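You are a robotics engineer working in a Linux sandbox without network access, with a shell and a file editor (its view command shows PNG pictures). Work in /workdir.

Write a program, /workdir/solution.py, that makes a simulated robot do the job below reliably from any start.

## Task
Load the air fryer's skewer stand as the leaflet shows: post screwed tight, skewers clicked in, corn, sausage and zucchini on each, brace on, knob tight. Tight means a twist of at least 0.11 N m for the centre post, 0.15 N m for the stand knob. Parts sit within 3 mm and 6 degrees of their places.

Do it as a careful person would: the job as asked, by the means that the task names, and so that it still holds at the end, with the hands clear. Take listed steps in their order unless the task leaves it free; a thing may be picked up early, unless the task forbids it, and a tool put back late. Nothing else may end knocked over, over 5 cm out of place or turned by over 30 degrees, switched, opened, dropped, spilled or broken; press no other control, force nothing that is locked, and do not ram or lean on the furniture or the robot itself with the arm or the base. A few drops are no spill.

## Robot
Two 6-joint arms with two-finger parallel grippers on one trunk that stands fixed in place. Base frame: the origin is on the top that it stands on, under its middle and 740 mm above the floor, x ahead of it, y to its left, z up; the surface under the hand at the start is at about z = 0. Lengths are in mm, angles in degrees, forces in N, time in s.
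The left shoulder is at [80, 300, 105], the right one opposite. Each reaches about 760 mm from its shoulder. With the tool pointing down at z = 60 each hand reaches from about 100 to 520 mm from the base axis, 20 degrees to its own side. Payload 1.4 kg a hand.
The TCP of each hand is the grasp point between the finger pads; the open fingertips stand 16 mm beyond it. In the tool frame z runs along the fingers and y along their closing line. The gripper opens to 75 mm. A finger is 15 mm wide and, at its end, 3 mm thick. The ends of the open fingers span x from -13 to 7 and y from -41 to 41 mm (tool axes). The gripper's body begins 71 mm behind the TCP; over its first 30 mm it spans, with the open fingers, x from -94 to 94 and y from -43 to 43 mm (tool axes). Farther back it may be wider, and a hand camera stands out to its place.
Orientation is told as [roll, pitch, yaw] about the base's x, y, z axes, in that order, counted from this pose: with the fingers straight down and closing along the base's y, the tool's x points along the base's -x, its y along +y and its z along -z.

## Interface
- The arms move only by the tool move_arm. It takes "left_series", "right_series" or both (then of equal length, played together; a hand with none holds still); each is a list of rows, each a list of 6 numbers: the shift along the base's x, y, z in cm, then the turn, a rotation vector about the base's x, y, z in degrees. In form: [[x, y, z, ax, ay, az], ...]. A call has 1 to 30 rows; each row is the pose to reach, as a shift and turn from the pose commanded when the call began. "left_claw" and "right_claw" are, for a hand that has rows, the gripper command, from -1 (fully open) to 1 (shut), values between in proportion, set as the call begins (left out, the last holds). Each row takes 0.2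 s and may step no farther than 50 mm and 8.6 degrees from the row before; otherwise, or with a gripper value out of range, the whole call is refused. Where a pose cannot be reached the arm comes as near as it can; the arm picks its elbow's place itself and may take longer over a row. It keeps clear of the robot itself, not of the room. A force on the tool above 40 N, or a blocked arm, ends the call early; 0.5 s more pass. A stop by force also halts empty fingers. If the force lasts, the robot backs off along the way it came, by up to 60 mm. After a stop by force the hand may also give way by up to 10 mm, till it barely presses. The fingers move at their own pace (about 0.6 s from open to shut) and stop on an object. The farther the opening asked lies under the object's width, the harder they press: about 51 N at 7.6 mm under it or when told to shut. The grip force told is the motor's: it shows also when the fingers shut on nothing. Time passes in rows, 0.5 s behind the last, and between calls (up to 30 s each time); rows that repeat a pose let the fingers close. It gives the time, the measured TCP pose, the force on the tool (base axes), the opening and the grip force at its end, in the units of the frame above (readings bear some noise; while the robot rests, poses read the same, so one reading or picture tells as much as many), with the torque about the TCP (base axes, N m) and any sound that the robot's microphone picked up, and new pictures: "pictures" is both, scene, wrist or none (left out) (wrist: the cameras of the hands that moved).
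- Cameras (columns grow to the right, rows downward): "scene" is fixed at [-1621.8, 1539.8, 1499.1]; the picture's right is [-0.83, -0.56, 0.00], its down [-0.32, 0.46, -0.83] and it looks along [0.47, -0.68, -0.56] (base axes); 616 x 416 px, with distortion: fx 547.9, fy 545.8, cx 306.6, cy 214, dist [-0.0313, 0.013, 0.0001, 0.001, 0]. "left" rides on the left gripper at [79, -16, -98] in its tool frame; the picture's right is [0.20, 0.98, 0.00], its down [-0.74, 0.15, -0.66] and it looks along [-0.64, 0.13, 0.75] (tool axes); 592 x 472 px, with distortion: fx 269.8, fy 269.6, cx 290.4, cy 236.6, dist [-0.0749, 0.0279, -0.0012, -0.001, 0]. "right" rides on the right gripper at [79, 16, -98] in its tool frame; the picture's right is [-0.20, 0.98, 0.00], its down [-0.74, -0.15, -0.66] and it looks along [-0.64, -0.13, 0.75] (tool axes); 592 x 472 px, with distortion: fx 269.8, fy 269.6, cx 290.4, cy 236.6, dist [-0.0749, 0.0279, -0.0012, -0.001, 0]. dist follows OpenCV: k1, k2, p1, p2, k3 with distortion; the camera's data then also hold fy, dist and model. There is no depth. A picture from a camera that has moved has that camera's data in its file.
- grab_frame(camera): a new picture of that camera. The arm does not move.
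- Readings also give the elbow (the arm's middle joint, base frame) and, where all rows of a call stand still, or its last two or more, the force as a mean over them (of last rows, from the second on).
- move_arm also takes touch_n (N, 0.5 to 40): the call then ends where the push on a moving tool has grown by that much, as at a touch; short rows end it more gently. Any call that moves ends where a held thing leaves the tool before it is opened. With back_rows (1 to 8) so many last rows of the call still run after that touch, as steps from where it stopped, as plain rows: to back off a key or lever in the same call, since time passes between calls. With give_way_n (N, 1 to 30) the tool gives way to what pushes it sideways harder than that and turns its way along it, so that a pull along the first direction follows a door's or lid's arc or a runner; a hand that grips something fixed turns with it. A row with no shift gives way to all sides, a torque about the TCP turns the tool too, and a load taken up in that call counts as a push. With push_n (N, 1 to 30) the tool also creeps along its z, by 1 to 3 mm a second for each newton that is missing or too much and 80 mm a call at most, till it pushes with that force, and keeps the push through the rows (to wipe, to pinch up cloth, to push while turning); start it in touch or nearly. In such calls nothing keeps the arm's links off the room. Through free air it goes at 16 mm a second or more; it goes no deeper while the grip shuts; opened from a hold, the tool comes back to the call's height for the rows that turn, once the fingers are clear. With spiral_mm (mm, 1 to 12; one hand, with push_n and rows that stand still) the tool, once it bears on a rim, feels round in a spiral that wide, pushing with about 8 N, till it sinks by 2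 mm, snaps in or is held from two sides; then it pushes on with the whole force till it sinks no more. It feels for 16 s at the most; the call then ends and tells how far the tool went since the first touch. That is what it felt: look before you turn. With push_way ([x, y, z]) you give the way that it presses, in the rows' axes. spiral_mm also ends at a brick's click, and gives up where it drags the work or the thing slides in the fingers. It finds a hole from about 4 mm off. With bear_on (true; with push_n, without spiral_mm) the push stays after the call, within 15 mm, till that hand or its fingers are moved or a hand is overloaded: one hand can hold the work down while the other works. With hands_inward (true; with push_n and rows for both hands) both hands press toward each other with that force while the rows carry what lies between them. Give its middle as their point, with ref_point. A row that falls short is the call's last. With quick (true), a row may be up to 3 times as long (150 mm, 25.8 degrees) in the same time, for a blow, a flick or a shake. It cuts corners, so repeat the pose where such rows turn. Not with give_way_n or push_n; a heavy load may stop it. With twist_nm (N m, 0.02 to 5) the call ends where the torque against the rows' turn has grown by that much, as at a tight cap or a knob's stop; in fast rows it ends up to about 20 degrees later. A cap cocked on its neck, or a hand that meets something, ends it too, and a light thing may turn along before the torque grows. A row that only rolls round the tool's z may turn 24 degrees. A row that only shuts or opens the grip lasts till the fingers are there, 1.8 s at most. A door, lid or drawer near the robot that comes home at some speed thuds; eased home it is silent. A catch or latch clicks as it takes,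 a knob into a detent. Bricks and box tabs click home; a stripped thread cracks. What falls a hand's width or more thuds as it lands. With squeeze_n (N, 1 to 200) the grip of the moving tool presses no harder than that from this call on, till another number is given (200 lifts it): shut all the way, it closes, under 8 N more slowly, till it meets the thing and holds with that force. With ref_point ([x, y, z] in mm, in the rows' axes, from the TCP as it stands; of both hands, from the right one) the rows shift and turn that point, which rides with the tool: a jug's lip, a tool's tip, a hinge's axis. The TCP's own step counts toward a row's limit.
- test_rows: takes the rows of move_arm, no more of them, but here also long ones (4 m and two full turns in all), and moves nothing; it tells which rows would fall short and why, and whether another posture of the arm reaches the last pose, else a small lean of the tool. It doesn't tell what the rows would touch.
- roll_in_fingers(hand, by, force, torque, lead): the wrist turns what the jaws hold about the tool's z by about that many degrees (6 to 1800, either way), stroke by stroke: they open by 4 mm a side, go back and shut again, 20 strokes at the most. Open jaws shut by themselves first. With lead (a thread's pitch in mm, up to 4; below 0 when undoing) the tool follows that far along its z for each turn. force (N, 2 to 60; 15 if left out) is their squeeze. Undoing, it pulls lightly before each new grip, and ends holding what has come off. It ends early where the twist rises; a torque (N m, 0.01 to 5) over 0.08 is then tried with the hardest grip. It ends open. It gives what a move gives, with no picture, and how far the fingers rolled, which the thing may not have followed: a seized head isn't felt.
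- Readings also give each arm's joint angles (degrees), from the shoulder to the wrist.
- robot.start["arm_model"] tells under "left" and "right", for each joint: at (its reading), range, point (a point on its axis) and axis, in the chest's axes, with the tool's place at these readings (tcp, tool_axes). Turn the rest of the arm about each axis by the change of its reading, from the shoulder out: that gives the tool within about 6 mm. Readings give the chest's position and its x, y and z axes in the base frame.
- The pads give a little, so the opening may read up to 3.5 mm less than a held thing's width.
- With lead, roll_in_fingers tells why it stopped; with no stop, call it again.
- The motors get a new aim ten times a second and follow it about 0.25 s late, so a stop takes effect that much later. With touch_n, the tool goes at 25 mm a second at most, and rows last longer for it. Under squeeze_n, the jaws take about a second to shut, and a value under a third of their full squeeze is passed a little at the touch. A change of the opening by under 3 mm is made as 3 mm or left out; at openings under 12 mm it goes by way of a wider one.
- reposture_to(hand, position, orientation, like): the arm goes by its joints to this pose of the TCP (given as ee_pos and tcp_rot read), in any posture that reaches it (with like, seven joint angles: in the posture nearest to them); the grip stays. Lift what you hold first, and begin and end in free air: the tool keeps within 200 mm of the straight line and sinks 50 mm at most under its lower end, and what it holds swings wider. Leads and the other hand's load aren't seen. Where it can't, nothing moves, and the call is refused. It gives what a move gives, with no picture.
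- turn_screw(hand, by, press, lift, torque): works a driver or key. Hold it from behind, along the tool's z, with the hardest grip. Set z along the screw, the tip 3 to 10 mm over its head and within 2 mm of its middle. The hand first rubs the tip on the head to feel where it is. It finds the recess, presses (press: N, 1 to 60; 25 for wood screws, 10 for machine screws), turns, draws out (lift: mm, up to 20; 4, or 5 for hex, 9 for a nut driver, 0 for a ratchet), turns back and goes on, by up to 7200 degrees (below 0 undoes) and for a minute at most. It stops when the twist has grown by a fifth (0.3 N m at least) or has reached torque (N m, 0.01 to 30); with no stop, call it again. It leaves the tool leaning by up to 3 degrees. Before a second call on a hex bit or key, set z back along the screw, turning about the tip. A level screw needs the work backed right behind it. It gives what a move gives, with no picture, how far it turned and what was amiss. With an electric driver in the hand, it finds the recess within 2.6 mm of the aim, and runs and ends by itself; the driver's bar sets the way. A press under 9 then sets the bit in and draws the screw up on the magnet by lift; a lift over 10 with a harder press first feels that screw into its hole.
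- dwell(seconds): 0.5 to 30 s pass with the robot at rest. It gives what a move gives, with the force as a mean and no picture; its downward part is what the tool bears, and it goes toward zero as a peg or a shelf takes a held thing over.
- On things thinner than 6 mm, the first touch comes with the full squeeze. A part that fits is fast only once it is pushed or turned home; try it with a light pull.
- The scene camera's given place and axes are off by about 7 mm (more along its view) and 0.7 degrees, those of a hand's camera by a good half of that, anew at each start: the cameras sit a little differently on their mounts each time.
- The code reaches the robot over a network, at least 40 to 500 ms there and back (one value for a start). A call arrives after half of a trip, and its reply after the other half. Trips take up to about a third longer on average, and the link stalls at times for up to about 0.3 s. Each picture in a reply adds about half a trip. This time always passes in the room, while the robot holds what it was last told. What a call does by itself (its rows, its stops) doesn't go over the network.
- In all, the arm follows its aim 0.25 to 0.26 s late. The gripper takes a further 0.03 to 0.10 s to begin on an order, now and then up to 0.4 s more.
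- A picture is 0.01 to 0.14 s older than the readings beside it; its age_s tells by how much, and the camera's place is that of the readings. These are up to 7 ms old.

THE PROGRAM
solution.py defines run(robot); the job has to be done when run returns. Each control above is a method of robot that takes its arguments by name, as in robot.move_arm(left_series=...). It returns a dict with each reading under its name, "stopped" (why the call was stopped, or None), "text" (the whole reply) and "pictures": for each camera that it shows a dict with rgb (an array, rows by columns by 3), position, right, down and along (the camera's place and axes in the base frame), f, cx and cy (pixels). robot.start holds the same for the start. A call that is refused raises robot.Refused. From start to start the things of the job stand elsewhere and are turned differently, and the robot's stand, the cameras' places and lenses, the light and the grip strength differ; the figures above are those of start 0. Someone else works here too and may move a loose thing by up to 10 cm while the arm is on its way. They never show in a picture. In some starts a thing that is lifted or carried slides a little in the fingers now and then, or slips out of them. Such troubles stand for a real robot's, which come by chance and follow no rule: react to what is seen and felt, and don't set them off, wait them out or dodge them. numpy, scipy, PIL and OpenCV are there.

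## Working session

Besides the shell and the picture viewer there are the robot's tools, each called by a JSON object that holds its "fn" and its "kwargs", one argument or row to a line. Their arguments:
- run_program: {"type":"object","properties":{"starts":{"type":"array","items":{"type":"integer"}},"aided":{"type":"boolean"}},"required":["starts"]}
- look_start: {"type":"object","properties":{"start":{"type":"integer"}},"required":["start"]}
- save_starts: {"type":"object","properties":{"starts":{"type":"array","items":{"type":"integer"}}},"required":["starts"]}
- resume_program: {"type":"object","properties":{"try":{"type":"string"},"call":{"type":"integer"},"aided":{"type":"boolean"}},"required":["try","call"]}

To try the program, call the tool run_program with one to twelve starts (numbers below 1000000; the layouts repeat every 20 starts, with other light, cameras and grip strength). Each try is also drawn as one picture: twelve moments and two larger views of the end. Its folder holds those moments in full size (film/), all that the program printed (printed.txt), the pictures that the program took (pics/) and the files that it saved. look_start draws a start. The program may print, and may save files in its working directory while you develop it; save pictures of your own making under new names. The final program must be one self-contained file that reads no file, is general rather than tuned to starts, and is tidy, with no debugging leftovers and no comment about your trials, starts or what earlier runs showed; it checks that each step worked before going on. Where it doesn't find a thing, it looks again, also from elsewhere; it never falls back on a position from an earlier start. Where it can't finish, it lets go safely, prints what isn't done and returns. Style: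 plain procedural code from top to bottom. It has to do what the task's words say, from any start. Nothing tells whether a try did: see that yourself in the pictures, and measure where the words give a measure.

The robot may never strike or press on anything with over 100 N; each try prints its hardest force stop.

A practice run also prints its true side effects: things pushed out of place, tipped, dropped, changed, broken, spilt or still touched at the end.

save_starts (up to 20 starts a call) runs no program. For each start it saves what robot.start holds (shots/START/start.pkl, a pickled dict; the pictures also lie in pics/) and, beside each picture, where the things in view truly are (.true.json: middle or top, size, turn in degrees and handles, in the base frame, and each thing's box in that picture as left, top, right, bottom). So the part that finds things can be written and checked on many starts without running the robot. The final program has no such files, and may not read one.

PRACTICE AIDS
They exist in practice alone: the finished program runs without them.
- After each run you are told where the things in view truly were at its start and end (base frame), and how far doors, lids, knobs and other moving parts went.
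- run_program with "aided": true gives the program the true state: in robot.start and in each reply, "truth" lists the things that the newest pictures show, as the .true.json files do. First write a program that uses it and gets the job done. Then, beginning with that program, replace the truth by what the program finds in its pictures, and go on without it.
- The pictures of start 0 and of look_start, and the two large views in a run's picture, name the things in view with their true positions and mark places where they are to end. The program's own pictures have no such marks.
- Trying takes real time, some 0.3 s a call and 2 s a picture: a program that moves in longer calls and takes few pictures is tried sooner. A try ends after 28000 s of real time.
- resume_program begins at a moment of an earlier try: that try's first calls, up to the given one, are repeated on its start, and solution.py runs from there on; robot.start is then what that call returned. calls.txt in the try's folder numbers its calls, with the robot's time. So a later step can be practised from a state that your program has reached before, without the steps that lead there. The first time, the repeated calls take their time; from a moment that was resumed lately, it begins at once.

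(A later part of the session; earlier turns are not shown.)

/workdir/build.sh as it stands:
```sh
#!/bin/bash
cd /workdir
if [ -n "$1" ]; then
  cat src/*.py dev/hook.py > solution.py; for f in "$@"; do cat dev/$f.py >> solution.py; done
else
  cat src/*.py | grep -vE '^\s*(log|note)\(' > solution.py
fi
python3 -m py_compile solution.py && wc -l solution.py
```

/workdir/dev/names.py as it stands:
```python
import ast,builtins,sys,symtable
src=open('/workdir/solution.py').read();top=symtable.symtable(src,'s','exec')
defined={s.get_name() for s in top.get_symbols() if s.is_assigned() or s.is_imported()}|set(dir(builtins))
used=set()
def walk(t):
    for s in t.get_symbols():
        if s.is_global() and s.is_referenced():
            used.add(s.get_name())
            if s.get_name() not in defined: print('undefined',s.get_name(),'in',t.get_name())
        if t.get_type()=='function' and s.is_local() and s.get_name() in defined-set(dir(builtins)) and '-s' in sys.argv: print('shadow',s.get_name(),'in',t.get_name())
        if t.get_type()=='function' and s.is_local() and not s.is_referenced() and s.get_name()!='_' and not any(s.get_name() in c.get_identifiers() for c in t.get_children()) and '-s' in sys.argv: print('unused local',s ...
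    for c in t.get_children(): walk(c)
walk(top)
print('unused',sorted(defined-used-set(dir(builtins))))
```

```bash
cd /workdir; cat src/70_mount* src/90_run*; cat dev/hook.py dev/f1.py dev/f4.py dev/f3.py
```

```text
# ---------------------------------------------------------------- seating things

def lower(arm, seat, start, end, pace):
    """Lets the held thing down over its seat; gives the height that it came to."""
    glide(arm, holding_at(arm, seat, start), holding_at(arm, seat, end), pace)
    return offset_from(arm, seat)[2]


def enter(arm, seat):
    """Lowers the held thing into its hole or on to its pin, trying round about if it lands on the rim.

    Gives the seat, shifted to where the thing went in.
    """
    entry, drift = PARTS[arm.held.kind].entry, np.zeros(3)
    for attempt in range(8):
        beside = shifted(seat, -drift if attempt < 2 else 2.8 * ring(6)[attempt - 2])
        aim(arm, beside)
        settle(arm, holding_at(arm, beside, entry + 2))
        height = lower(arm, beside, entry + 2, entry - 9, 0.7)
        if entry - 3.5 < height < entry - 1:
            height = lower(arm, beside, entry - 9, entry - 12, 0.25)
        log("enter", offset_from(arm, seat), state(arm))
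        if height < entry - 3.2 and holds(arm):
            return beside
        drift = ((tool_pose(arm) - holding_at(arm, beside, 0))[:3, 3] * [0.7, 0.7, 0]).clip(-2, 2)
        lower(arm, beside, entry - 9, entry + 6, 2)
    raise Setback(f"the {arm.held.kind} did not go in")


def click(arm, seat):
    """Presses the skewer straight down, harder and harder, until it snaps in."""
    for force in (6, 11, 16, 20, 24, 28, 32):
        resting = posture_for(arm, holding_at(arm, seat, offset_from(arm, seat)[2]))
        pressing = resting + deflection(arm, resting, -force * UP, (job.dish.pose @ seat)[:3, 3])
        moved = play(arm, wiggled(np.linspace(commanded(arm), pressing, 5)[1:], 2.3, 2.0) + [pressing])
        log("push", force, offset_from(arm, seat), state(arm))
        if "snap" in job.heard or not moved:
            break
    play(arm, list(np.linspace(commanded(arm), resting, 4)[1:]) + fading(resting, 4))
    expect("snap" in job.heard, "the skewer did not click in")


def twist(arm):
    """The torque against a clockwise turn; the joints' friction adds up to 0.16 N m to it."""
    return job.reply[arm.side + "_ft_torque"][2]


def swing(arm, seat, start, end, height, pace):
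    """Postures that turn the hand about the seat's axis from one heading to another."""
    headings = np.linspace(start, end, 2 + int(abs(end - start) / pace))[1:]
    return [posture_for(arm, holding_at(arm, seat, height, heading)) for heading in headings]


def tighten(arm, seat, height, last):
    """Turns on in small steps; true once the twist stays well above what is asked."""
    heading, twists = offset_from(arm, seat)[5], [0.0]
    for heading in np.arange(heading - 3, max(heading - 40, last), -2.0):
        play(arm, swing(arm, seat, heading, heading, height - 6, 2))
        twists.append(twist(arm) - TIGHT[arm.held.kind])
        log("more", round(twist(arm), 2), offset_from(arm, seat), state(arm))
        if min(twists[-2:]) > 0.25 or min(twists[-5:]) > 0.18:
            return True
    return False


def screw(arm, seat):
    """Turns the held thing clockwise, stroke by stroke, until it is tight right at the start of a stroke."""
    free = rate_seat(arm, arm.held.kind, seat, arm.grip) > 0
    first = 10.0 * np.argmin([*free[1:10], False])
    last = max(-10.0 * np.argmin([*free[:-15:-1], False]), first - 160)
    expect(first - last > 30, f"there is no room to turn the {arm.held.kind}")
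    heading, turned, top = 0.0, 0.0, offset_from(arm, seat)[2]
    log("strokes", first, last)
    while turned < 9 * 360:
        height = max(top - turned / 360, 0)
        met = not play(arm, swing(arm, seat, heading, last, height - 6, 6), twist_nm=0.12) or twist(arm) > 0.24
        log("turn", met, round(turned), round(twist(arm), 2), offset_from(arm, seat), state(arm))
        tight = met and tighten(arm, seat, height, last)
        turned, heading = turned + max(heading - offset_from(arm, seat)[5], 10), offset_from(arm, seat)[5]
        if tight or heading < last + 30:
            play(arm, swing(arm, seat, heading, heading, height, 6))
            if tight and heading > first - 45:
                return True
            set_opening(arm, PARTS[arm.held.kind].width + 10)
            back = swing(arm, seat, heading, first, height, 7)
            play(arm, back + fading(back[-1], 4))
            set_opening(arm, 0)
            expect(holds(arm), f"the {arm.held.kind} is not between the fingers")
            heading = first
    return False


def fasten(arm, seat):
    """Brings the entered thing home in the way that it needs, and lets go of it."""
    thing = arm.held
    park(other_arm(arm))
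    if thing.kind == "skewer":
        click(arm, seat)
    elif thing.kind not in TIGHT:
        lower(arm, seat, PARTS[thing.kind].entry - 9, 6, 3)
        height = lower(arm, seat, 6, -5, 1.0)
        log("down", offset_from(arm, seat), state(arm))
        expect(height < 9, f"the {thing.kind} does not go all the way down")
    try:
        job.fastened = thing.kind not in TIGHT or screw(arm, seat)
    finally:
        let_go(arm)
        job.things.remove(thing)


def inspect(views, kind, seat):
    """Notes what the pictures show in the seat; true if a thing of that kind is down in it and was fastened."""
    expect(measure_stand(views[0]) > 0.4, "the stand is not where it was")
    views[1:] = map(place_by_stand, views[1:])
    job.things = [thing for thing in job.things if thing not in known(kind) or not in_seat(thing, seat)]
    thing = locate_in_seat(views, kind, seat, job.things)
    share = fit(views, [thing], [1, 1, 2, 0.5, 0.5, 1], others=job.things)
    height, heading = step_between(job.dish.pose @ seat, thing.pose)[[2, 5]]
    note("inspect", views, [thing], share, thing.score, height)
    if share > 0.3 and thing.score > 0.2:
        job.things.append(thing)
        if job.fastened if kind in FASTENED else height < 7 and abs(heading) < 10:
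            thing.mounted, thing.pose = True, job.dish.pose @ seat
    return thing.mounted


def mount(kind, seat):
    """Takes a thing of that kind, or goes on with the one in hand, and fixes it in its seat.

    False if the thing had to be let go on the way, to be taken with a better grip.
    """
    job.heard, job.fastened, entered = "", False, False
    arm = next((arm for arm in job.arms if arm.held), None)
    if arm is None:
        arm = take_hold(kind, seat)
        entered = kind in FASTENED and in_seat(arm.held, seat)
        if not entered:
            lift(arm, seat)
    if entered:
        seated = stepped(seat, [0, 0, 0, 0, 0, offset_from(arm, seat)[5]])
    else:
        turned = line_up(arm, seat) if arm.direct else None
        if turned is None:
            set_aside(arm)
            return False
        seated = enter(arm, turned)
        if kind in FASTENED and not firm(kind, arm.grip):
            let_go(arm)
            return False
    fasten(arm, seated)
    expect(inspect([take_view(arm)], kind, seat), f"the {kind} is not home")
    return True


# ---------------------------------------------------------------- the job

ATTEMPTS = 7


def wake(robot):
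    job.robot, job.reply, job.heard, job.random = robot, robot.start, "", np.random.default_rng(0)
    job.arms = job.left, job.right = make_arm("left"), make_arm("right")
    job.things = [make_thing("unseen", frame())]
    job.fixed = np.vstack([skin(0, 0, 60, 0, 400)] + [skin(*arm.points[0][:2], 45, 0, 130) for arm in job.arms])[::7]
    job.plinths = [grid(40, 100, 0, step=20) + arm.points[0] * [1, 1, 0] for arm in job.arms]
    for arm in job.arms:
        play(arm, sweep(arm, commanded(arm), commanded(arm) + [0, -30, 10, 0, 0, 0], 20))


def prepare():
    """Calibrates both arms on the dish and finds all things on the table."""
    job.things, dishes = [make_thing("unseen", frame())], []
    for arm in job.arms:
        park(other_arm(arm))
        dishes.append(calibrate(arm))
    job.dish = make_thing("dish", align_arms(dishes))
    job.things.append(job.dish)
    views, dishes = survey(), []
    for arm in job.arms:
        park(other_arm(arm))
        dishes.append(refine_calibration(arm))
    job.dish.pose = align_arms(dishes)
    for view in views:
        place_view(view)
    forget_loose()
    read_table(views)


def draw_out():
    """Takes both hands straight up out of the work, with whatever they still hold."""
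    call("dwell", seconds=2)
    for arm in job.arms:
        if arm.held and not holds(arm):
            let_go(arm)
        rise(arm, 140 - tool_pose(arm)[2, 3] + (35 if arm.held else 0))


def get_ready():
    """Prepares for the job, from the beginning again after each setback."""
    for _ in range(4):
        try:
            return prepare()
        except Setback as setback:
            print(f"getting ready: {setback}")
            draw_out()
    raise Setback("the arms could not be made ready")


def recover(kind, seat):
    """Draws the hands out of the work and looks afresh; tells whether the seat turns out to be filled."""
    draw_out()
    for arm in job.arms:
        if arm.held and job.attempt % 3 == 0 and kind not in RACKED:
            set_aside(arm)
        arm.sway = 3.0 if job.attempt > 1 else arm.sway
    for arm in job.arms:
        park(arm)
    free = job.right if job.left.held else job.left
    if other_arm(free).held:
        find_stand(free)
        return False
    forget_loose()
    job.things.append(make_thing("unseen", frame()))
    find_stand(free)
    awaited, views = make_thing(kind, job.dish.pose @ seat), []
    for _ in range(2):
        watch(free, awaited, (middle_of(awaited) - views[0].pose)[:3, 3] if views else UP)
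        views.append(take_view(free))
    filled = inspect(views, kind, seat)
    survey(min(25 * (job.attempt - 1), 75))
    return filled


def carry_out(kind, seat):
    """Mounts one thing, looking afresh and trying again after each setback."""
    for job.attempt in range(ATTEMPTS):
        try:
            if job.attempt and recover(kind, seat) or any(mount(kind, seat) for _ in range(3)):
                return
        except Setback as setback:
            print(f"{kind}: {setback}")
    raise Setback(f"the {kind} could not be mounted")


def stand_back():
    """Sets down whatever is held and takes both hands clear."""
    for arm in job.arms:
        with suppress(Setback):
            if arm.held:
                put_back(arm) if holds(arm) else let_go(arm)
            rise(arm, 140 - tool_pose(arm)[2, 3])
            park(arm)


def run(robot):
    steps = [("post", np.zeros(3))] + [(kind, spoke) for kind in ("skewer", *FOODS) for spoke in SPOKES]
    steps += [("brace", np.zeros(3)), ("knob", np.zeros(3))]
    try:
        wake(robot)
        get_ready()
        while steps:
            kind, place = steps[0]
            carry_out(kind, frame(place + PARTS[kind].seat * UP))
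            steps.pop(0)
        print("The skewer stand is loaded.")
    except Setback as setback:
        print(f"Stopped: {setback}. Not mounted: {', '.join(kind for kind, _ in steps)}.")
    stand_back()


# ================================================================ DEV
import pickle, time
np.set_printoptions(linewidth=200, suppress=True, precision=2)
LOGF = open("log.txt", "w")
VIEWS = []
VIEWF = open("stream.pkl", "wb")
import resource
def mem(): return resource.getrusage(resource.RUSAGE_SELF).ru_maxrss // 1024
def log(*a):
    LOGF.write(f"[{job.reply['clock']:.0f} c{NC[0]}] " + " ".join(map(str, a)) + "\n"); LOGF.flush()
NC = [0]
TAG = [""]
_call = call
def call(control, **k):
    r = _call(control, **k); NC[0] += 1
    extra = {a: b for a, b in r.items() if a not in job.robot.start and "mean force" not in a and "joints allow" not in a and "stops so far" not in a}
    lines = [l for l in r["text"].split("\n") if l.split(":")[0] not in r]
    if r["stopped"] or extra or lines: log("  !!", control, r["stopped"], extra, lines)
    return r
_allowed = allowed
def allowed(arm, postures, *a):
    real = job.robot; said = []
    class R:
        Refused = real.Refused
        def test_rows(s, **k):
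            try: r = real.test_rows(**k)
            except real.Refused as e: said.append(str(e)); raise
            said.append(r["text"]); return r
    job.robot = R(); NC[0] += 1
    try: r = _allowed(arm, postures, *a)
    finally: job.robot = real
    if not r: log("  not allowed", len(postures), postures[0], postures[-1], said[0][:260])
    return r
def take_view(arm):
    r = job.robot.grab_frame(camera=arm.side); NC[0] += 1
    v = make_view(arm, r["pictures"][arm.side], read_angles(arm), opening(arm))
    v.truth = r.get("truth"); job.truth = v.truth
    v.rec = dict(side=arm.side, pic=v.lens, angles=v.angles, width=v.width, truth=v.truth, tag=TAG[0], call=NC[0], offset=arm.offset.copy(), base=arm.base.copy(), mount=arm.mount.copy(),
                 things=[(t.kind, t.pose.copy(), t.mounted, t is arm.held) for t in job.things])
    pickle.dump(v.rec, VIEWF); VIEWF.flush(); VIEWS.append(dict(truth=v.truth))
    return v
def dump():
    pickle.dump(dict(start={k: v for k, v in job.robot.start.items()},  cal={a.side: (a.offset, a.mount, a.base) for a in job.arms}), open("views.pkl", "wb"))
KIND = {"drip dish": "dish", "centre post": "post", "skewer": "skewer", "corn wheel": "corn", "sausage piece": "sausage", "zucchini round": "zucchini", "three-armed brace": "brace", "stand knob": "knob"}
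def from_truth(lists):
    out = []
    for T in lists:
        for t in T or []:
            k = KIND.get(t["name"]) or ("leaflet" if "leaflet" in t["name"] else None)
            if k is None or k == "dish": continue
            c = np.array(t["centre"], float); c[2] -= t["size"][2] / 2
            p = frame(c, turn([0, 0, t["yaw"] + 90]))
            if k == "leaflet": p = stepped(p, [-96, 0, 0, 0, 0, 0])
            out = [o for o in out if not (o.kind == k and np.linalg.norm(o.pose[:3, 3] - p[:3, 3]) < 15)] + [make_thing(k, p)]
    return out
def truth_things():
    L = [job.robot.start["truth"]] + [v["truth"] for v in VIEWS]
    d = [t for T in L for t in T if t["name"] == "drip dish"][0]
    C = frame([0, 0, 0], turn([0, 0, (heading_of(job.dish.pose) - d["yaw"] - 90 + 60) % 120 - 60]))
    C[:2, 3] = job.dish.pose[:2, 3] - (C[:3, :3] @ d["centre"])[:2]
    job.C = C
    out = from_truth(L)
    for t in out:
        if t.kind == "brace": t.pose = stepped(t.pose, [-13, 0, 0, 0, 0, 0])
    for name in ("vegetable board", "skewer board"):
        t = [t for T in L for t in T if t["name"] == name][0]
        out.append(make_thing(name, frame([*t["centre"][:2], 0], turn([0, 0, t["yaw"] + 90]))))
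    for t in out: t.pose = C @ t.pose
    return out
def checkpoint(name):
    st = {k: v for k, v in vars(job).items() if k not in ("robot",)}
    pickle.dump((st, job.robot.start, NC[0]), open(f"ck_{name}.pkl", "wb")); log("CHECKPOINT", name, "call", NC[0])
def restore(robot, path):
    global NUMBERS
    st, start, NC[0] = pickle.load(open(path, "rb"))
    vars(job).update(st); job.reply = dict(job.reply, **robot.start); NUMBERS = counter(100000 + 1000 * NC[0])
    class R:
        def __getattr__(s, k): return start if k == "start" else getattr(robot, k)
    job.robot = R()
def snap(view, things, name, sc=3):
    im = (255 * (view.lens["rgb"][:, :, ::-1] / 255.) ** .7).astype("uint8"); im = cv2.resize(im, None, fx=sc, fy=sc, interpolation=cv2.INTER_CUBIC)
    U = (project(view, outline(view, things, [t for t in job.things if t not in things])[:, :3]) + .5) * sc - .5
    for u in U: cv2.circle(im, tuple(np.round(u * 16).astype(int)), 12, (0, 0, 255), -1, cv2.LINE_AA, 4)
    c = project(view, cloud_of(things).mean(0)) * sc; w = 900 if len(things) > 1 or things[0].kind in ("dish", "brace") else 600
    x, y = int(np.clip(c[0] - w / 2, 0, im.shape[1] - w)), int(np.clip(c[1] - w / 2, 0, im.shape[0] - w))
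    cv2.imwrite(f"s{view.rec['call']:04d}_{name.replace(' ', '_')}.jpg", cv2.resize(im[y:y + w, x:x + w], (600, 600), interpolation=cv2.INTER_AREA))
def true_of(thing):
    T = [t for t in job.truth or [] if KIND.get(t["name"]) == thing.kind]
    if not T or not hasattr(job, "C"): return ""
    c = carry(inverse(job.C), cloud_of([thing]).mean(0)); t = min(T, key=lambda t: np.linalg.norm(t["centre"] - c))
    return f"| true {carry(job.C, t['centre']).round()} z {t['foot_top_z'][0]} tilt {t['tilt']} yaw {t['yaw']}"
def set_C():
    D = [t for v in VIEWS for t in v["truth"] or [] if t["name"] == "drip dish"]
    if D:
        d = D[-1]; C = frame([0, 0, 0], turn([0, 0, (heading_of(job.dish.pose) - d["yaw"] - 90 + 60) % 120 - 60]))
        C[:2, 3] = job.dish.pose[:2, 3] - (C[:3, :3] @ d["centre"])[:2]; job.C = C
def note(name, views, things, *a):
    if name == "survey":
        set_C(); job.truth = [t for v in views for t in v.truth or []]
        for t in things:
            if not t.mounted: log("  SURVEY", t.kind, round(float(t.score), 2), t.pose[:3, 3], f"lean {lean(t.pose):.0f}", true_of(t))
        return
    log(name, things[0].kind, *[round(float(x), 2) for x in a], things[0].pose[:3, 3], f"lean {lean(things[0].pose):.1f} h {heading_of(things[0].pose):.1f}", true_of(things[0]))
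    for v in views if isinstance(views, list) else [views]: snap(v, things, name)
def state(arm, ref=None):
    r = job.reply; s = arm.side; t = tool_pose(arm)
    out = f"dq {commanded(arm) - read_angles(arm)} F {r[s + '_wrist_force']} T {r[s + '_ft_torque']} w {r[s + '_gripper_width']} g {r[s + '_gripper_force']}"
    if ref is not None and arm.grip is not None: out = f"part {step_between(ref, t @ arm.grip)} " + out
    return out
def jtorque(arm):
    q = read_angles(arm); ch = links(arm, q); tcp = forward(arm, q)[:3, 3]
    F = np.array(job.reply[arm.side + "_wrist_force"]); T = np.array(job.reply[arm.side + "_ft_torque"])
    return np.array([-(l[:3, :3] @ ax) @ (cross(tcp - carry(l, o), F) / 1000 + T) for l, ax, o in zip(ch, arm.axes, arm.points)])

T0 = time.time()
_mount, _recover, _run, _print = mount, recover, run, print
def print(*a): _print(f"[{job.reply['clock']:.0f} c{NC[0]}]", *a); log("PRINT", *a)
def mount(kind, seat):
    job.pending = (kind, seat); checkpoint(f"{NC[0]:04d}_mount_{kind}"); log("real", round(time.time() - T0), "mem", mem()); return _mount(kind, seat)
def recover(kind, seat):
    job.pending = (kind, seat); checkpoint(f"{NC[0]:04d}_recover_{kind}"); return _recover(kind, seat)
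def run(robot):
    try: _run(robot)
    except Exception:
        import traceback; log(traceback.format_exc()); _print("EXC", traceback.format_exc()[-400:])
    finally: dump(); log("real", round(time.time() - T0))
DROP = dict(phase=None)
DR = np.random.default_rng(int(time.time() * 1000) % 2 ** 31)
ATTEMPTS = 5
def natural(): return any(t["name"] == "drip dish" and t["centre"][:2] == [265.0, 69.0] for t in job.robot.start["truth"])
def drop(arm, phase):
    if DROP["phase"] == phase:
        DROP["phase"] = None
        log("DROP", arm.held.kind, phase, (tool_pose(arm) @ arm.grip)[:3, 3], "dish", job.dish.pose[:3, 3])
        set_opening(arm, PARTS[arm.held.kind].width + 20); set_opening(arm, 0, PARTS[arm.held.kind].squeeze)
        raise Setback(f"INJECTED drop at {phase}")
_carry_out, _lift, _travel, _note = carry_out, lift, travel, note
def carry_out(kind, seat):
    if natural(): return _carry_out(kind, seat)
    if kind not in RACKED: raise Setback("end of scenario")
    DROP["phase"] = DR.choice(["lift", "carry", "carry", "carry", "slide early", "slide late"]); DROP["kind"] = kind
    try: _carry_out(kind, seat)
    except Setback as e:
        print("GAVE UP", e); stand_back()
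        if kind == "skewer": raise
def lift(arm, seat):
    if str(DROP["phase"]).startswith("slide"):
        late = DROP["phase"] == "slide late"; DROP["phase"] = None
        d = DR.uniform(24, 34) if arm.held.kind == "post" else DR.uniform(8, 14) if late else DR.uniform(15, 35)
        late = late and d < 15
        log("SLIDE", arm.held.kind, round(d), "late" if late else "early")
        set_opening(arm, PARTS[arm.held.kind].width + 10); settle(arm, shifted(arm.source, d * UP)); set_opening(arm, 0)
        if late: return glide(arm, tool_pose(arm), shifted(arm.source, (35 + d) * UP), 3)
        real = glide
        def once(arm, a, b, pace):
            globals()["glide"] = real
            return real(arm, tool_pose(arm), b, pace)
        globals()["glide"] = once
    _lift(arm, seat); drop(arm, "lift")
def travel(arm, goal, margin=12, onward=()):
    if arm.held and DROP["phase"] == "carry" and goal is not None:
        p = route(arm, commanded(arm), goal, margin)
        if p: play(arm, p[:max(1, int(len(p) * DR.uniform(0.15, 0.7)))]); drop(arm, "carry")
    return _travel(arm, goal, margin, onward)
def note(name, views, things, *a):
    _note(name, views, things, *a)
    if name == "survey" and "kind" in DROP:
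        T = {tuple(np.round(np.array(t["centre"]) / 4)): t for t in job.truth if KIND.get(t["name"]) == DROP["kind"]}
        for t in T.values(): log("  TRUE", DROP["kind"], carry(job.C, t["centre"]).round(), "dish frame", carry(inverse(job.dish.pose) @ job.C, t["centre"]).round(), "z", t["foot_top_z"], "tilt", t["tilt"], "yaw", t["yaw"])
DROP = dict(phase=None, seen=set())
DR = np.random.default_rng(int(time.time() * 1000) % 2 ** 31)
CHANCE = dict(post=0, skewer=0, corn=0.35, sausage=0.35, zucchini=0.35, brace=0.6, knob=0.6)
ATTEMPTS = 4
def drop(arm, phase):
    if DROP["phase"] == phase:
        DROP["phase"] = None
        log("DROP", arm.held.kind, phase, (tool_pose(arm) @ arm.grip)[:3, 3], "dish", job.dish.pose[:3, 3])
        set_opening(arm, PARTS[arm.held.kind].width + 10); set_opening(arm, 0, PARTS[arm.held.kind].squeeze)
        raise Setback(f"INJECTED drop at {phase}")
_carry_out, _lift, _travel, _aim, _note = carry_out, lift, travel, aim, note
def carry_out(kind, seat):
    DROP["phase"] = DR.choice(["lift", "carry", "carry", "hover", "hover", "aimed"]) if DR.random() < CHANCE[kind] else None
    DROP["kind"] = kind
    try: _carry_out(kind, seat)
    except Setback as e:
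        print("GAVE UP", e); stand_back()
        if kind in ("brace", "post", "skewer"): raise
def lift(arm, seat):
    _lift(arm, seat); drop(arm, "lift")
def travel(arm, goal, margin=12, onward=()):
    if arm.held and DROP["phase"] == "carry" and goal is not None:
        p = route(arm, commanded(arm), goal, margin)
        if p: play(arm, p[:max(1, int(len(p) * DR.uniform(0.2, 0.95)))]); drop(arm, "carry")
    return _travel(arm, goal, margin, onward)
def aim(arm, seat):
    drop(arm, "hover"); _aim(arm, seat); drop(arm, "aimed")
def note(name, views, things, *a):
    _note(name, views, things, *a)
    if name == "survey" and "kind" in DROP:
        T = {tuple(np.round(np.array(t["centre"]) / 4)): t for t in job.truth if KIND.get(t["name"]) == DROP["kind"]}
        for t in T.values(): log("  TRUE", DROP["kind"], carry(job.C, t["centre"]).round(), "dish frame", carry(inverse(job.dish.pose) @ job.C, t["centre"]).round(), "z", t["foot_top_z"], "tilt", t["tilt"])
```

```bash
cd /workdir; ./build.sh f1 && python3 dev/names.py; cat dev/L
```

```text
2132 solution.py
unused ['jtorque', 'restore', 'truth_things']
#!/bin/bash
# L rundir from to : condensed log
awk -v a=${2:-0} -v b=${3:-99999} '{c=$2; gsub(/[c\]]/,"",c); if (c+0>=a && c+0<=b) print}' /workdir/runs/$1/log.txt | grep -v -E "found|not allowed|CHECK|stand dish|SURVEY|turn False|more |real " | sed -E 's/dq \[[^]]*\] //; s/T \[[^]]*\]//; s/  +/ /g' | cut -c1-${4:-150}
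```

{"fn": "run_program", "kwargs": {
  "starts": [158,178,150,152,134,135,136,137],
  "aided": true
}}

```text
start 158: the program ran to its end; ended at 2372 s after 954 calls; force stops 0; side effects: none; picture: runs/031_start158/film.png
truly, at the start (base frame, mm): drip dish middle [265.0, 69.0, 9.0], turned -90.0 degrees; corn wheel middle [208.0, -139.0, 19.0], turned -84.0 degrees; corn wheel middle [212.0, -378.0, 9.0], turned 88.0 degrees; corn wheel middle [357.0, -335.0, 16.0], turned -79.0 degrees; sausage piece middle [277.0, -138.0, 19.0], turned 53.0 degrees; sausage piece middle [286.0, -321.0, 19.0], turned -148.0 degrees; zucchini round middle [122.0, -84.0, 9.0], turned 177.0 degrees; zucchini round middle [254.0, -230.0, 19.0], turned -82.0 degrees; zucchini round middle [360.0, -88.0, 17.0], turned -167.0 degrees; three-armed brace middle [214.0, 384.0, 15.0], turned 145.0 degrees; centre post middle [329.0, 215.0, 66.0], turned -88.0 degrees; skewer middle [324.0, 347.0, 61.0], turned -88.0 degrees; skewer middle [325.0, 303.0, 61.0], turned -88.0 degrees; skewer middle [327.0, 259.0, 61.0], turned -88.0 degrees; skewer board middle [276.0, 279.0, 12.0], turned -88.0 degrees; vegetable board middle [275.0, -210.0, 5.0], turned -90.0 degrees
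truly, at the end (base frame, mm): drip dish middle [266.0, 69.0, 9.0], turned -90.0 degrees; corn wheel middle [239.0, 116.0, 39.0], turned -28.0 degrees; corn wheel middle [318.0, 70.0, 39.0], turned 153.0 degrees; corn wheel middle [239.0, 26.0, 39.0], turned 22.0 degrees; sausage piece middle [240.0, 25.0, 57.0], turned -174.0 degrees; sausage piece middle [241.0, 115.0, 57.0], turned 91.0 degrees; sausage piece middle [319.0, 69.0, 57.0], turned -99.0 degrees; zucchini round middle [318.0, 68.0, 75.0], turned 147.0 degrees; zucchini round middle [241.0, 116.0, 75.0], turned -12.0 degrees; zucchini round middle [240.0, 26.0, 75.0], turned -149.0 degrees; three-armed brace middle [258.0, 81.0, 96.0], turned 29.0 degrees; centre post middle [266.0, 69.0, 61.0], turned -59.0 degrees; skewer middle [240.0, 24.0, 56.0], turned 139.0 degrees; skewer middle [240.0, 115.0, 56.0], turned 21.0 degrees; stand knob middle [266.0, 69.0, 111.0], turned 137.0 degrees; skewer board middle [276.0, 280.0, 12.0], turned -88.0 degrees
[2364 c951] The skewer stand is loaded.

start 178: the program ran to its end; ended at 2210 s after 975 calls; force stops 0; side effects: none; picture: runs/031_start178/film.png
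truly, at the start (base frame, mm): drip dish middle [265.0, 69.0, 9.0], turned -90.0 degrees; corn wheel middle [208.0, -139.0, 19.0], turned -84.0 degrees; corn wheel middle [212.0, -378.0, 9.0], turned 88.0 degrees; corn wheel middle [357.0, -335.0, 16.0], turned -79.0 degrees; sausage piece middle [286.0, -321.0, 19.0], turned -148.0 degrees; zucchini round middle [254.0, -230.0, 19.0], turned -82.0 degrees; zucchini round middle [360.0, -88.0, 17.0], turned -167.0 degrees; three-armed brace middle [214.0, 384.0, 15.0], turned 145.0 degrees; centre post middle [329.0, 215.0, 66.0], turned -88.0 degrees; skewer middle [324.0, 347.0, 61.0], turned -88.0 degrees; skewer middle [325.0, 303.0, 61.0], turned -88.0 degrees; skewer middle [327.0, 259.0, 61.0], turned -88.0 degrees; skewer board middle [276.0, 279.0, 12.0], turned -88.0 degrees; vegetable board middle [275.0, -210.0, 5.0], turned -90.0 degrees; skewer stand leaflet middle [531.0, 69.0, 133.0], turned -84.0 degrees; basil plant middle [575.0, -561.0, 125.0], turned -90.0 degrees
truly, at the end (base frame, mm): drip dish middle [265.0, 69.0, 9.0], turned -90.0 degrees; corn wheel middle [240.0, 25.0, 39.0], turned -26.0 degrees; corn wheel middle [240.0, 115.0, 39.0], turned -107.0 degrees; corn wheel middle [318.0, 70.0, 39.0], turned -62.0 degrees; sausage piece middle [318.0, 70.0, 57.0], turned 51.0 degrees; sausage piece middle [240.0, 115.0, 57.0], turned -54.0 degrees; zucchini round middle [318.0, 70.0, 75.0], turned 127.0 degrees; zucchini round middle [240.0, 116.0, 75.0], turned -2.0 degrees; zucchini round middle [240.0, 25.0, 75.0], turned -138.0 degrees; three-armed brace middle [259.0, 82.0, 96.0], turned 30.0 degrees; centre post middle [265.0, 69.0, 61.0], turned -59.0 degrees; skewer middle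 [317.0, 69.0, 56.0], turned 171.0 degrees; skewer middle [239.0, 24.0, 56.0], turned 139.0 degrees; skewer middle [240.0, 115.0, 56.0], turned 21.0 degrees; stand knob middle [265.0, 69.0, 111.0], turned 75.0 degrees; skewer board middle [276.0, 279.0, 12.0], turned -88.0 degrees
[2203 c972] The skewer stand is loaded.

start 150: the program ran to its end; ended at 2083 s after 923 calls; force stops 0; side effects: none; picture: runs/031_start150/film.png
truly, at the start (base frame, mm): drip dish middle [262.0, 31.0, 9.0], turned -88.0 degrees; corn wheel middle [208.0, -139.0, 19.0], turned -84.0 degrees; corn wheel middle [320.0, -371.0, 9.0], turned 61.0 degrees; corn wheel middle [376.0, -185.0, 19.0], turned -100.0 degrees; sausage piece middle [160.0, -337.0, 9.0], turned 120.0 degrees; sausage piece middle [277.0, -138.0, 19.0], turned 53.0 degrees; sausage piece middle [305.0, -201.0, 19.0], turned 22.0 degrees; zucchini round middle [205.0, -211.0, 19.0], turned -70.0 degrees; zucchini round middle [277.0, -281.0, 19.0], turned 113.0 degrees; zucchini round middle [349.0, -107.0, 19.0], turned -172.0 degrees; three-armed brace middle [230.0, 327.0, 16.0], turned -156.0 degrees; centre post middle [330.0, 212.0, 66.0], turned -90.0 degrees; skewer middle [329.0, 344.0, 61.0], turned -90.0 degrees; skewer middle [330.0, 300.0, 61.0], turned -90.0 degrees; skewer middle [330.0, 256.0, 61.0], turned -90.0 degrees; skewer board middle [280.0, 278.0, 12.0], turned -90.0 degrees
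truly, at the end (base frame, mm): drip dish middle [262.0, 31.0, 9.0], turned -88.0 degrees; corn wheel middle [235.0, 76.0, 39.0], turned -24.0 degrees; corn wheel middle [315.0, 33.0, 39.0], turned 120.0 degrees; corn wheel middle [237.0, -14.0, 39.0], turned -108.0 degrees; sausage piece middle [237.0, -15.0, 57.0], turned 15.0 degrees; sausage piece middle [315.0, 32.0, 57.0], turned 34.0 degrees; sausage piece middle [235.0, 76.0, 57.0], turned 82.0 degrees; zucchini round middle [237.0, -14.0, 75.0], turned 30.0 degrees; zucchini round middle [314.0, 33.0, 75.0], turned 124.0 degrees; zucchini round middle [236.0, 76.0, 75.0], turned -100.0 degrees; three-armed brace middle [256.0, 42.0, 96.0], turned 31.0 degrees; centre post middle [262.0, 31.0, 61.0], turned -67.0 degrees; skewer middle [238.0, -15.0, 56.0], turned 134.0 degrees; skewer middle [235.0, 75.0, 56.0], turned 3.0 degrees; stand knob middle [262.0, 31.0, 111.0], turned 120.0 degrees; skewer board middle [280.0, 278.0, 12.0], turned -90.0 degrees
[1380 c633] zucchini: the fingers missed the zucchini
[2076 c920] The skewer stand is loaded.

start 152: the program ran to its end; ended at 1945 s after 883 calls; force stops 0; side effects: none; picture: runs/031_start152/film.png
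truly, at the start (base frame, mm): drip dish middle [320.0, 54.0, 9.0], turned -93.0 degrees; corn wheel middle [258.0, -139.0, 19.0], turned -84.0 degrees; corn wheel middle [428.0, -346.0, 14.0], turned 12.0 degrees; corn wheel middle [296.0, -287.0, 19.0], turned -176.0 degrees; sausage piece middle [173.0, -313.0, 9.0], turned -13.0 degrees; sausage piece middle [327.0, -138.0, 19.0], turned 53.0 degrees; sausage piece middle [393.0, -211.0, 19.0], turned -93.0 degrees; zucchini round middle [255.0, -211.0, 19.0], turned -70.0 degrees; zucchini round middle [313.0, -371.0, 9.0], turned 133.0 degrees; zucchini round middle [418.0, -90.0, 17.0], turned -106.0 degrees; three-armed brace middle [274.0, 356.0, 16.0], turned -167.0 degrees; centre post middle [370.0, 209.0, 66.0], turned -90.0 degrees; skewer middle [370.0, 341.0, 61.0], turned -90.0 degrees; skewer middle [370.0, 297.0, 61.0], turned -90.0 degrees; skewer middle [370.0, 253.0, 61.0], turned -90.0 degrees; stand knob middle [285.0, 213.0, 19.0], turned 90.0 degrees
truly, at the end (base frame, mm): drip dish middle [320.0, 54.0, 9.0], turned -93.0 degrees; corn wheel middle [297.0, 102.0, 39.0], turned -28.0 degrees; corn wheel middle [373.0, 52.0, 39.0], turned 89.0 degrees; corn wheel middle [293.0, 12.0, 39.0], turned -59.0 degrees; sausage piece middle [292.0, 12.0, 57.0], turned -26.0 degrees; sausage piece middle [298.0, 101.0, 57.0], turned 113.0 degrees; sausage piece middle [373.0, 52.0, 57.0], turned -72.0 degrees; zucchini round middle [372.0, 51.0, 75.0], turned -53.0 degrees; zucchini round middle [297.0, 100.0, 75.0], turned -149.0 degrees; zucchini round middle [292.0, 12.0, 75.0], turned -96.0 degrees; three-armed brace middle [313.0, 44.0, 96.0], turned 146.0 degrees; centre post middle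 [320.0, 54.0, 61.0], turned -52.0 degrees; skewer middle [292.0, 11.0, 56.0], turned 128.0 degrees; skewer middle [297.0, 101.0, 56.0], turned 18.0 degrees; stand knob middle [320.0, 54.0, 111.0], turned 140.0 degrees; skewer board middle [320.0, 275.0, 12.0], turned -90.0 degrees
[1939 c880] The skewer stand is loaded.

start 134: the program ran to its end; ended at 1956 s after 844 calls; force stops 0; side effects: none; picture: runs/031_start134/film.png
truly, at the start (base frame, mm): drip dish middle [315.0, 8.0, 9.0], turned -85.0 degrees; corn wheel middle [358.0, -289.0, 19.0], turned 100.0 degrees; corn wheel middle [426.0, -336.0, 19.0], turned -105.0 degrees; sausage piece middle [327.0, -188.0, 19.0], turned 53.0 degrees; sausage piece middle [298.0, -349.0, 19.0], turned 156.0 degrees; zucchini round middle [321.0, -428.0, 9.0], turned -44.0 degrees; zucchini round middle [393.0, -149.0, 19.0], turned -35.0 degrees; three-armed brace middle [293.0, 255.0, 16.0], turned -90.0 degrees; centre post middle [370.0, 159.0, 66.0], turned -90.0 degrees; skewer middle [370.0, 291.0, 61.0], turned -90.0 degrees; skewer middle [370.0, 247.0, 61.0], turned -90.0 degrees; skewer middle [370.0, 203.0, 61.0], turned -90.0 degrees; vegetable board middle [325.0, -260.0, 5.0], turned -90.0 degrees; skewer board middle [320.0, 225.0, 12.0], turned -90.0 degrees; skewer stand leaflet middle [582.0, 38.0, 133.0], turned -92.0 degrees; divider board middle [405.0, 255.0, -224.0], turned -90.0 degrees
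truly, at the end (base frame, mm): drip dish middle [315.0, 8.0, 9.0], turned -85.0 degrees; corn wheel middle [292.0, -39.0, 39.0], turned -70.0 degrees; corn wheel middle [367.0, 13.0, 39.0], turned 113.0 degrees; corn wheel middle [284.0, 51.0, 39.0], turned 79.0 degrees; sausage piece middle [292.0, -38.0, 57.0], turned -20.0 degrees; sausage piece middle [368.0, 13.0, 57.0], turned 47.0 degrees; sausage piece middle [286.0, 50.0, 57.0], turned 61.0 degrees; zucchini round middle [285.0, 50.0, 75.0], turned -26.0 degrees; zucchini round middle [291.0, -39.0, 75.0], turned 20.0 degrees; zucchini round middle [366.0, 12.0, 75.0], turned -22.0 degrees; three-armed brace middle [328.0, 9.0, 96.0], turned -85.0 degrees; centre post middle [315.0, 8.0, 61.0], turned -54.0 degrees; skewer middle [367.0, 12.0, 56.0], turned -114.0 degrees; skewer middle [285.0, 51.0, 56.0], turned -56.0 degrees; skewer middle [292.0, -39.0, 56.0], turned 154.0 degrees; stand knob middle [315.0, 8.0, 111.0], turned 132.0 degrees
[1949 c841] The skewer stand is loaded.

start 135: the program ran to its end; ended at 2197 s after 925 calls; force stops 0; side effects: none; picture: runs/031_start135/film.png
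truly, at the start (base frame, mm): drip dish middle [256.0, -84.0, 9.0], turned -93.0 degrees; corn wheel middle [208.0, -239.0, 19.0], turned -84.0 degrees; corn wheel middle [315.0, -460.0, 9.0], turned 22.0 degrees; corn wheel middle [283.0, -339.0, 19.0], turned 20.0 degrees; sausage piece middle [165.0, -450.0, 9.0], turned -148.0 degrees; sausage piece middle [364.0, -297.0, 19.0], turned 118.0 degrees; zucchini round middle [205.0, -311.0, 19.0], turned -70.0 degrees; zucchini round middle [391.0, -456.0, 9.0], turned -102.0 degrees; zucchini round middle [337.0, -218.0, 19.0], turned -82.0 degrees; three-armed brace middle [215.0, 311.0, 11.0], turned 18.0 degrees; centre post middle [320.0, 109.0, 66.0], turned -90.0 degrees; skewer middle [320.0, 241.0, 61.0], turned -90.0 degrees; skewer middle [320.0, 197.0, 61.0], turned -90.0 degrees; skewer middle [320.0, 153.0, 61.0], turned -90.0 degrees; stand knob middle [360.0, 112.0, 19.0], turned 179.0 degrees; vegetable board middle [275.0, -310.0, 5.0], turned -90.0 degrees
truly, at the end (base frame, mm): drip dish middle [262.0, -87.0, 9.0], turned -97.0 degrees; corn wheel middle [232.0, -128.0, 39.0], turned -33.0 degrees; corn wheel middle [243.0, -38.0, 39.0], turned 176.0 degrees; corn wheel middle [314.0, -92.0, 39.0], turned 64.0 degrees; sausage piece middle [242.0, -39.0, 57.0], turned 76.0 degrees; sausage piece middle [231.0, -127.0, 57.0], turned 159.0 degrees; zucchini round middle [243.0, -39.0, 75.0], turned 34.0 degrees; zucchini round middle [313.0, -92.0, 75.0], turned -49.0 degrees; zucchini round middle [232.0, -128.0, 75.0], turned -119.0 degrees; three-armed brace middle [257.0, -75.0, 96.0], turned 23.0 degrees; centre post middle [262.0, -87.0, 61.0], turned -76.0 degrees; skewer middle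 [314.0, -93.0, 56.0], turned -136.0 degrees; skewer middle [242.0, -39.0, 56.0], turned -79.0 degrees; skewer middle [231.0, -128.0, 56.0], turned 132.0 degrees; stand knob middle [262.0, -87.0, 111.0], turned 141.0 degrees; vegetable board middle [275.0, -310.0, 5.0], turned -90.0 degrees
[1615 c695] brace: no hand can get to the brace
[2188 c922] The skewer stand is loaded.

start 136: the program ran to its end; ended at 1962 s after 858 calls; force stops 0; side effects: none; picture: runs/031_start136/film.png
truly, at the start (base frame, mm): drip dish middle [275.0, -71.0, 9.0], turned -89.0 degrees; corn wheel middle [217.0, -237.0, 19.0], turned -84.0 degrees; corn wheel middle [283.0, -306.0, 19.0], turned -131.0 degrees; corn wheel middle [369.0, -351.0, 19.0], turned -58.0 degrees; sausage piece middle [304.0, -438.0, 14.0], turned -7.0 degrees; zucchini round middle [287.0, -378.0, 19.0], turned 114.0 degrees; zucchini round middle [366.0, -214.0, 19.0], turned -162.0 degrees; three-armed brace middle [243.0, 205.0, 16.0], turned -90.0 degrees; skewer middle [320.0, 241.0, 61.0], turned -90.0 degrees; skewer middle [320.0, 197.0, 61.0], turned -90.0 degrees; stand knob middle [364.0, 97.0, 19.0], turned 167.0 degrees; vegetable board middle [285.0, -306.0, 5.0], turned -89.0 degrees; skewer board middle [270.0, 175.0, 12.0], turned -90.0 degrees; skewer stand leaflet middle [525.0, -75.0, 133.0], turned -87.0 degrees; basil plant middle [575.0, -661.0, 125.0], turned -90.0 degrees
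truly, at the end (base frame, mm): drip dish middle [275.0, -70.0, 9.0], turned -89.0 degrees; corn wheel middle [250.0, -116.0, 39.0], turned -155.0 degrees; corn wheel middle [327.0, -69.0, 39.0], turned -97.0 degrees; corn wheel middle [249.0, -25.0, 39.0], turned -12.0 degrees; sausage piece middle [249.0, -25.0, 57.0], turned -80.0 degrees; sausage piece middle [327.0, -69.0, 57.0], turned 51.0 degrees; sausage piece middle [250.0, -116.0, 57.0], turned 128.0 degrees; zucchini round middle [249.0, -27.0, 75.0], turned 44.0 degrees; zucchini round middle [327.0, -69.0, 75.0], turned 142.0 degrees; zucchini round middle [249.0, -116.0, 75.0], turned 175.0 degrees; three-armed brace middle [288.0, -71.0, 96.0], turned -90.0 degrees; centre post middle [275.0, -70.0, 61.0], turned -61.0 degrees; skewer middle [249.0, -26.0, 56.0], turned -72.0 degrees; skewer middle [250.0, -116.0, 56.0], turned 151.0 degrees; skewer middle [327.0, -70.0, 56.0], turned 2.0 degrees; stand knob middle [275.0, -70.0, 111.0], turned -176.0 degrees
[1954 c855] The skewer stand is loaded.

start 137: the program ran to its end; ended at 2103 s after 853 calls; force stops 0; side effects: none; picture: runs/031_start137/film.png
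truly, at the start (base frame, mm): drip dish middle [295.0, 81.0, 9.0], turned -97.0 degrees; corn wheel middle [258.0, -89.0, 19.0], turned -84.0 degrees; corn wheel middle [323.0, -159.0, 19.0], turned -132.0 degrees; corn wheel middle [416.0, -224.0, 19.0], turned -139.0 degrees; sausage piece middle [243.0, -325.0, 9.0], turned 91.0 degrees; sausage piece middle [327.0, -88.0, 19.0], turned 53.0 degrees; sausage piece middle [416.0, -320.0, 9.0], turned -59.0 degrees; zucchini round middle [255.0, -161.0, 19.0], turned -70.0 degrees; zucchini round middle [299.0, -328.0, 9.0], turned -84.0 degrees; zucchini round middle [394.0, -89.0, 19.0], turned 172.0 degrees; three-armed brace middle [265.0, 406.0, 16.0], turned 17.0 degrees; centre post middle [370.0, 259.0, 66.0], turned -90.0 degrees; skewer middle [370.0, 391.0, 61.0], turned -90.0 degrees; skewer middle [370.0, 347.0, 61.0], turned -90.0 degrees; skewer middle [370.0, 303.0, 61.0], turned -90.0 degrees; stand knob middle [285.0, 263.0, 19.0], turned 90.0 degrees
truly, at the end (base frame, mm): drip dish middle [296.0, 81.0, 9.0], turned -97.0 degrees; corn wheel middle [276.0, 130.0, 39.0], turned -43.0 degrees; corn wheel middle [348.0, 75.0, 39.0], turned -141.0 degrees; corn wheel middle [265.0, 40.0, 39.0], turned -88.0 degrees; sausage piece middle [265.0, 40.0, 57.0], turned 151.0 degrees; sausage piece middle [349.0, 75.0, 57.0], turned 44.0 degrees; sausage piece middle [276.0, 130.0, 57.0], turned 10.0 degrees; zucchini round middle [348.0, 75.0, 75.0], turned -69.0 degrees; zucchini round middle [276.0, 130.0, 75.0], turned 1.0 degrees; zucchini round middle [266.0, 40.0, 75.0], turned -134.0 degrees; three-armed brace middle [309.0, 80.0, 96.0], turned -97.0 degrees; centre post middle [296.0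, 81.0, 61.0], turned -46.0 degrees; skewer middle [276.0, 129.0, 56.0], turned -69.0 degrees; skewer middle [265.0, 39.0, 56.0], turned 152.0 degrees; stand knob middle [296.0, 81.0, 111.0], turned 119.0 degrees; skewer board middle [320.0, 325.0, 12.0], turned -90.0 degrees
[2096 c850] The skewer stand is loaded.
```

```bash
cd /workdir; ls runs | tail -9; echo; dev/L 031_start150 615 660 190; echo ------; grep -n "plan \|set aside" runs/031_start158/log.txt | cut -c1-120
```

```text
030_start18
031_start134
031_start135
031_start136
031_start137
031_start150
031_start152
031_start158
031_start178

[1342 c615] enter [ 0.77 -0.48 31.36 0.09 -0.27 -0.2 ] F [-0.5, -0.8, -0.4] w 37.8 g 5.6
[1352 c619] down [ 0.51 0.39 0.24 0.25 -0.57 -0.23] F [0.7, 0.0, 0.4] w 37.8 g 4.5
[1356 c622] inspect zucchini 0.57 0.45 -0.11 [315.97 34.83 66.32] lean 0.2 h 2.4 | true [313. 36. 75.] z 66.0 tilt 0 yaw 124.0
[1363 c625] plan right zucchini True 6 10.8 tilt 20 of 240
[1363 c626] seen zucchini 0.49 0.53 1.0 [ 209.67 -208.53 10.15] lean 0.0 h 0.0 | true [ 204. -208. 19.] z 10.0 tilt 0 yaw -70.0
[1379 c632] gripped [-0.26 0.39 -0.95 -0.13 -0.22 0.17] F [-0.1, -1.1, 0.3] w 0.0 g 39.1
[1380 c633] PRINT zucchini: the fingers missed the zucchini
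[1407 c647] inspect zucchini 0.32 0.0 -5.57 [235.97 78.98 60.8 ] lean 0.1 h 1.6 | true [313. 36. 75.] z 66.0 tilt 0 yaw 124.0
------
112:[347 c128] plan left post True 6 14.7 tilt 10 of 138
166:[630 c231] plan left skewer True 6 14.1 tilt 10 of 324
191:[737 c271] plan left skewer True 6 13.5 tilt 0 of 251
216:[831 c308] plan left skewer True 6 14.3 tilt 10 of 170
241:[925 c347] plan right corn True 6 13.3 tilt 20 of 336
261:[1030 c384] plan right corn True 6 12.6 tilt 20 of 242
281:[1130 c420] plan right corn True 6 11.4 tilt 20 of 167
301:[1221 c453] plan right sausage True 6 10.5 tilt 20 of 252
321:[1307 c486] plan right sausage True 6 10.6 tilt 20 of 131
455:[1478 c641] plan right sausage False 6 2.5 tilt 5 of 208
458:[1531 c659] set aside sausage [ 270. -380.    0.]
461:[1536 c662] plan right sausage True 6 11.9 tilt 10 of 158
481:[1635 c698] plan right zucchini True 6 10.9 tilt 20 of 262
501:[1734 c735] plan right zucchini True 6 10.9 tilt 20 of 182
521:[1833 c772] plan right zucchini True 6 9.8 tilt 10 of 76
541:[1933 c810] plan left brace True 6 10.9 tilt 10 of 134
561:[2025 c845] plan left knob True 6 11.8 tilt 10 of 86
```

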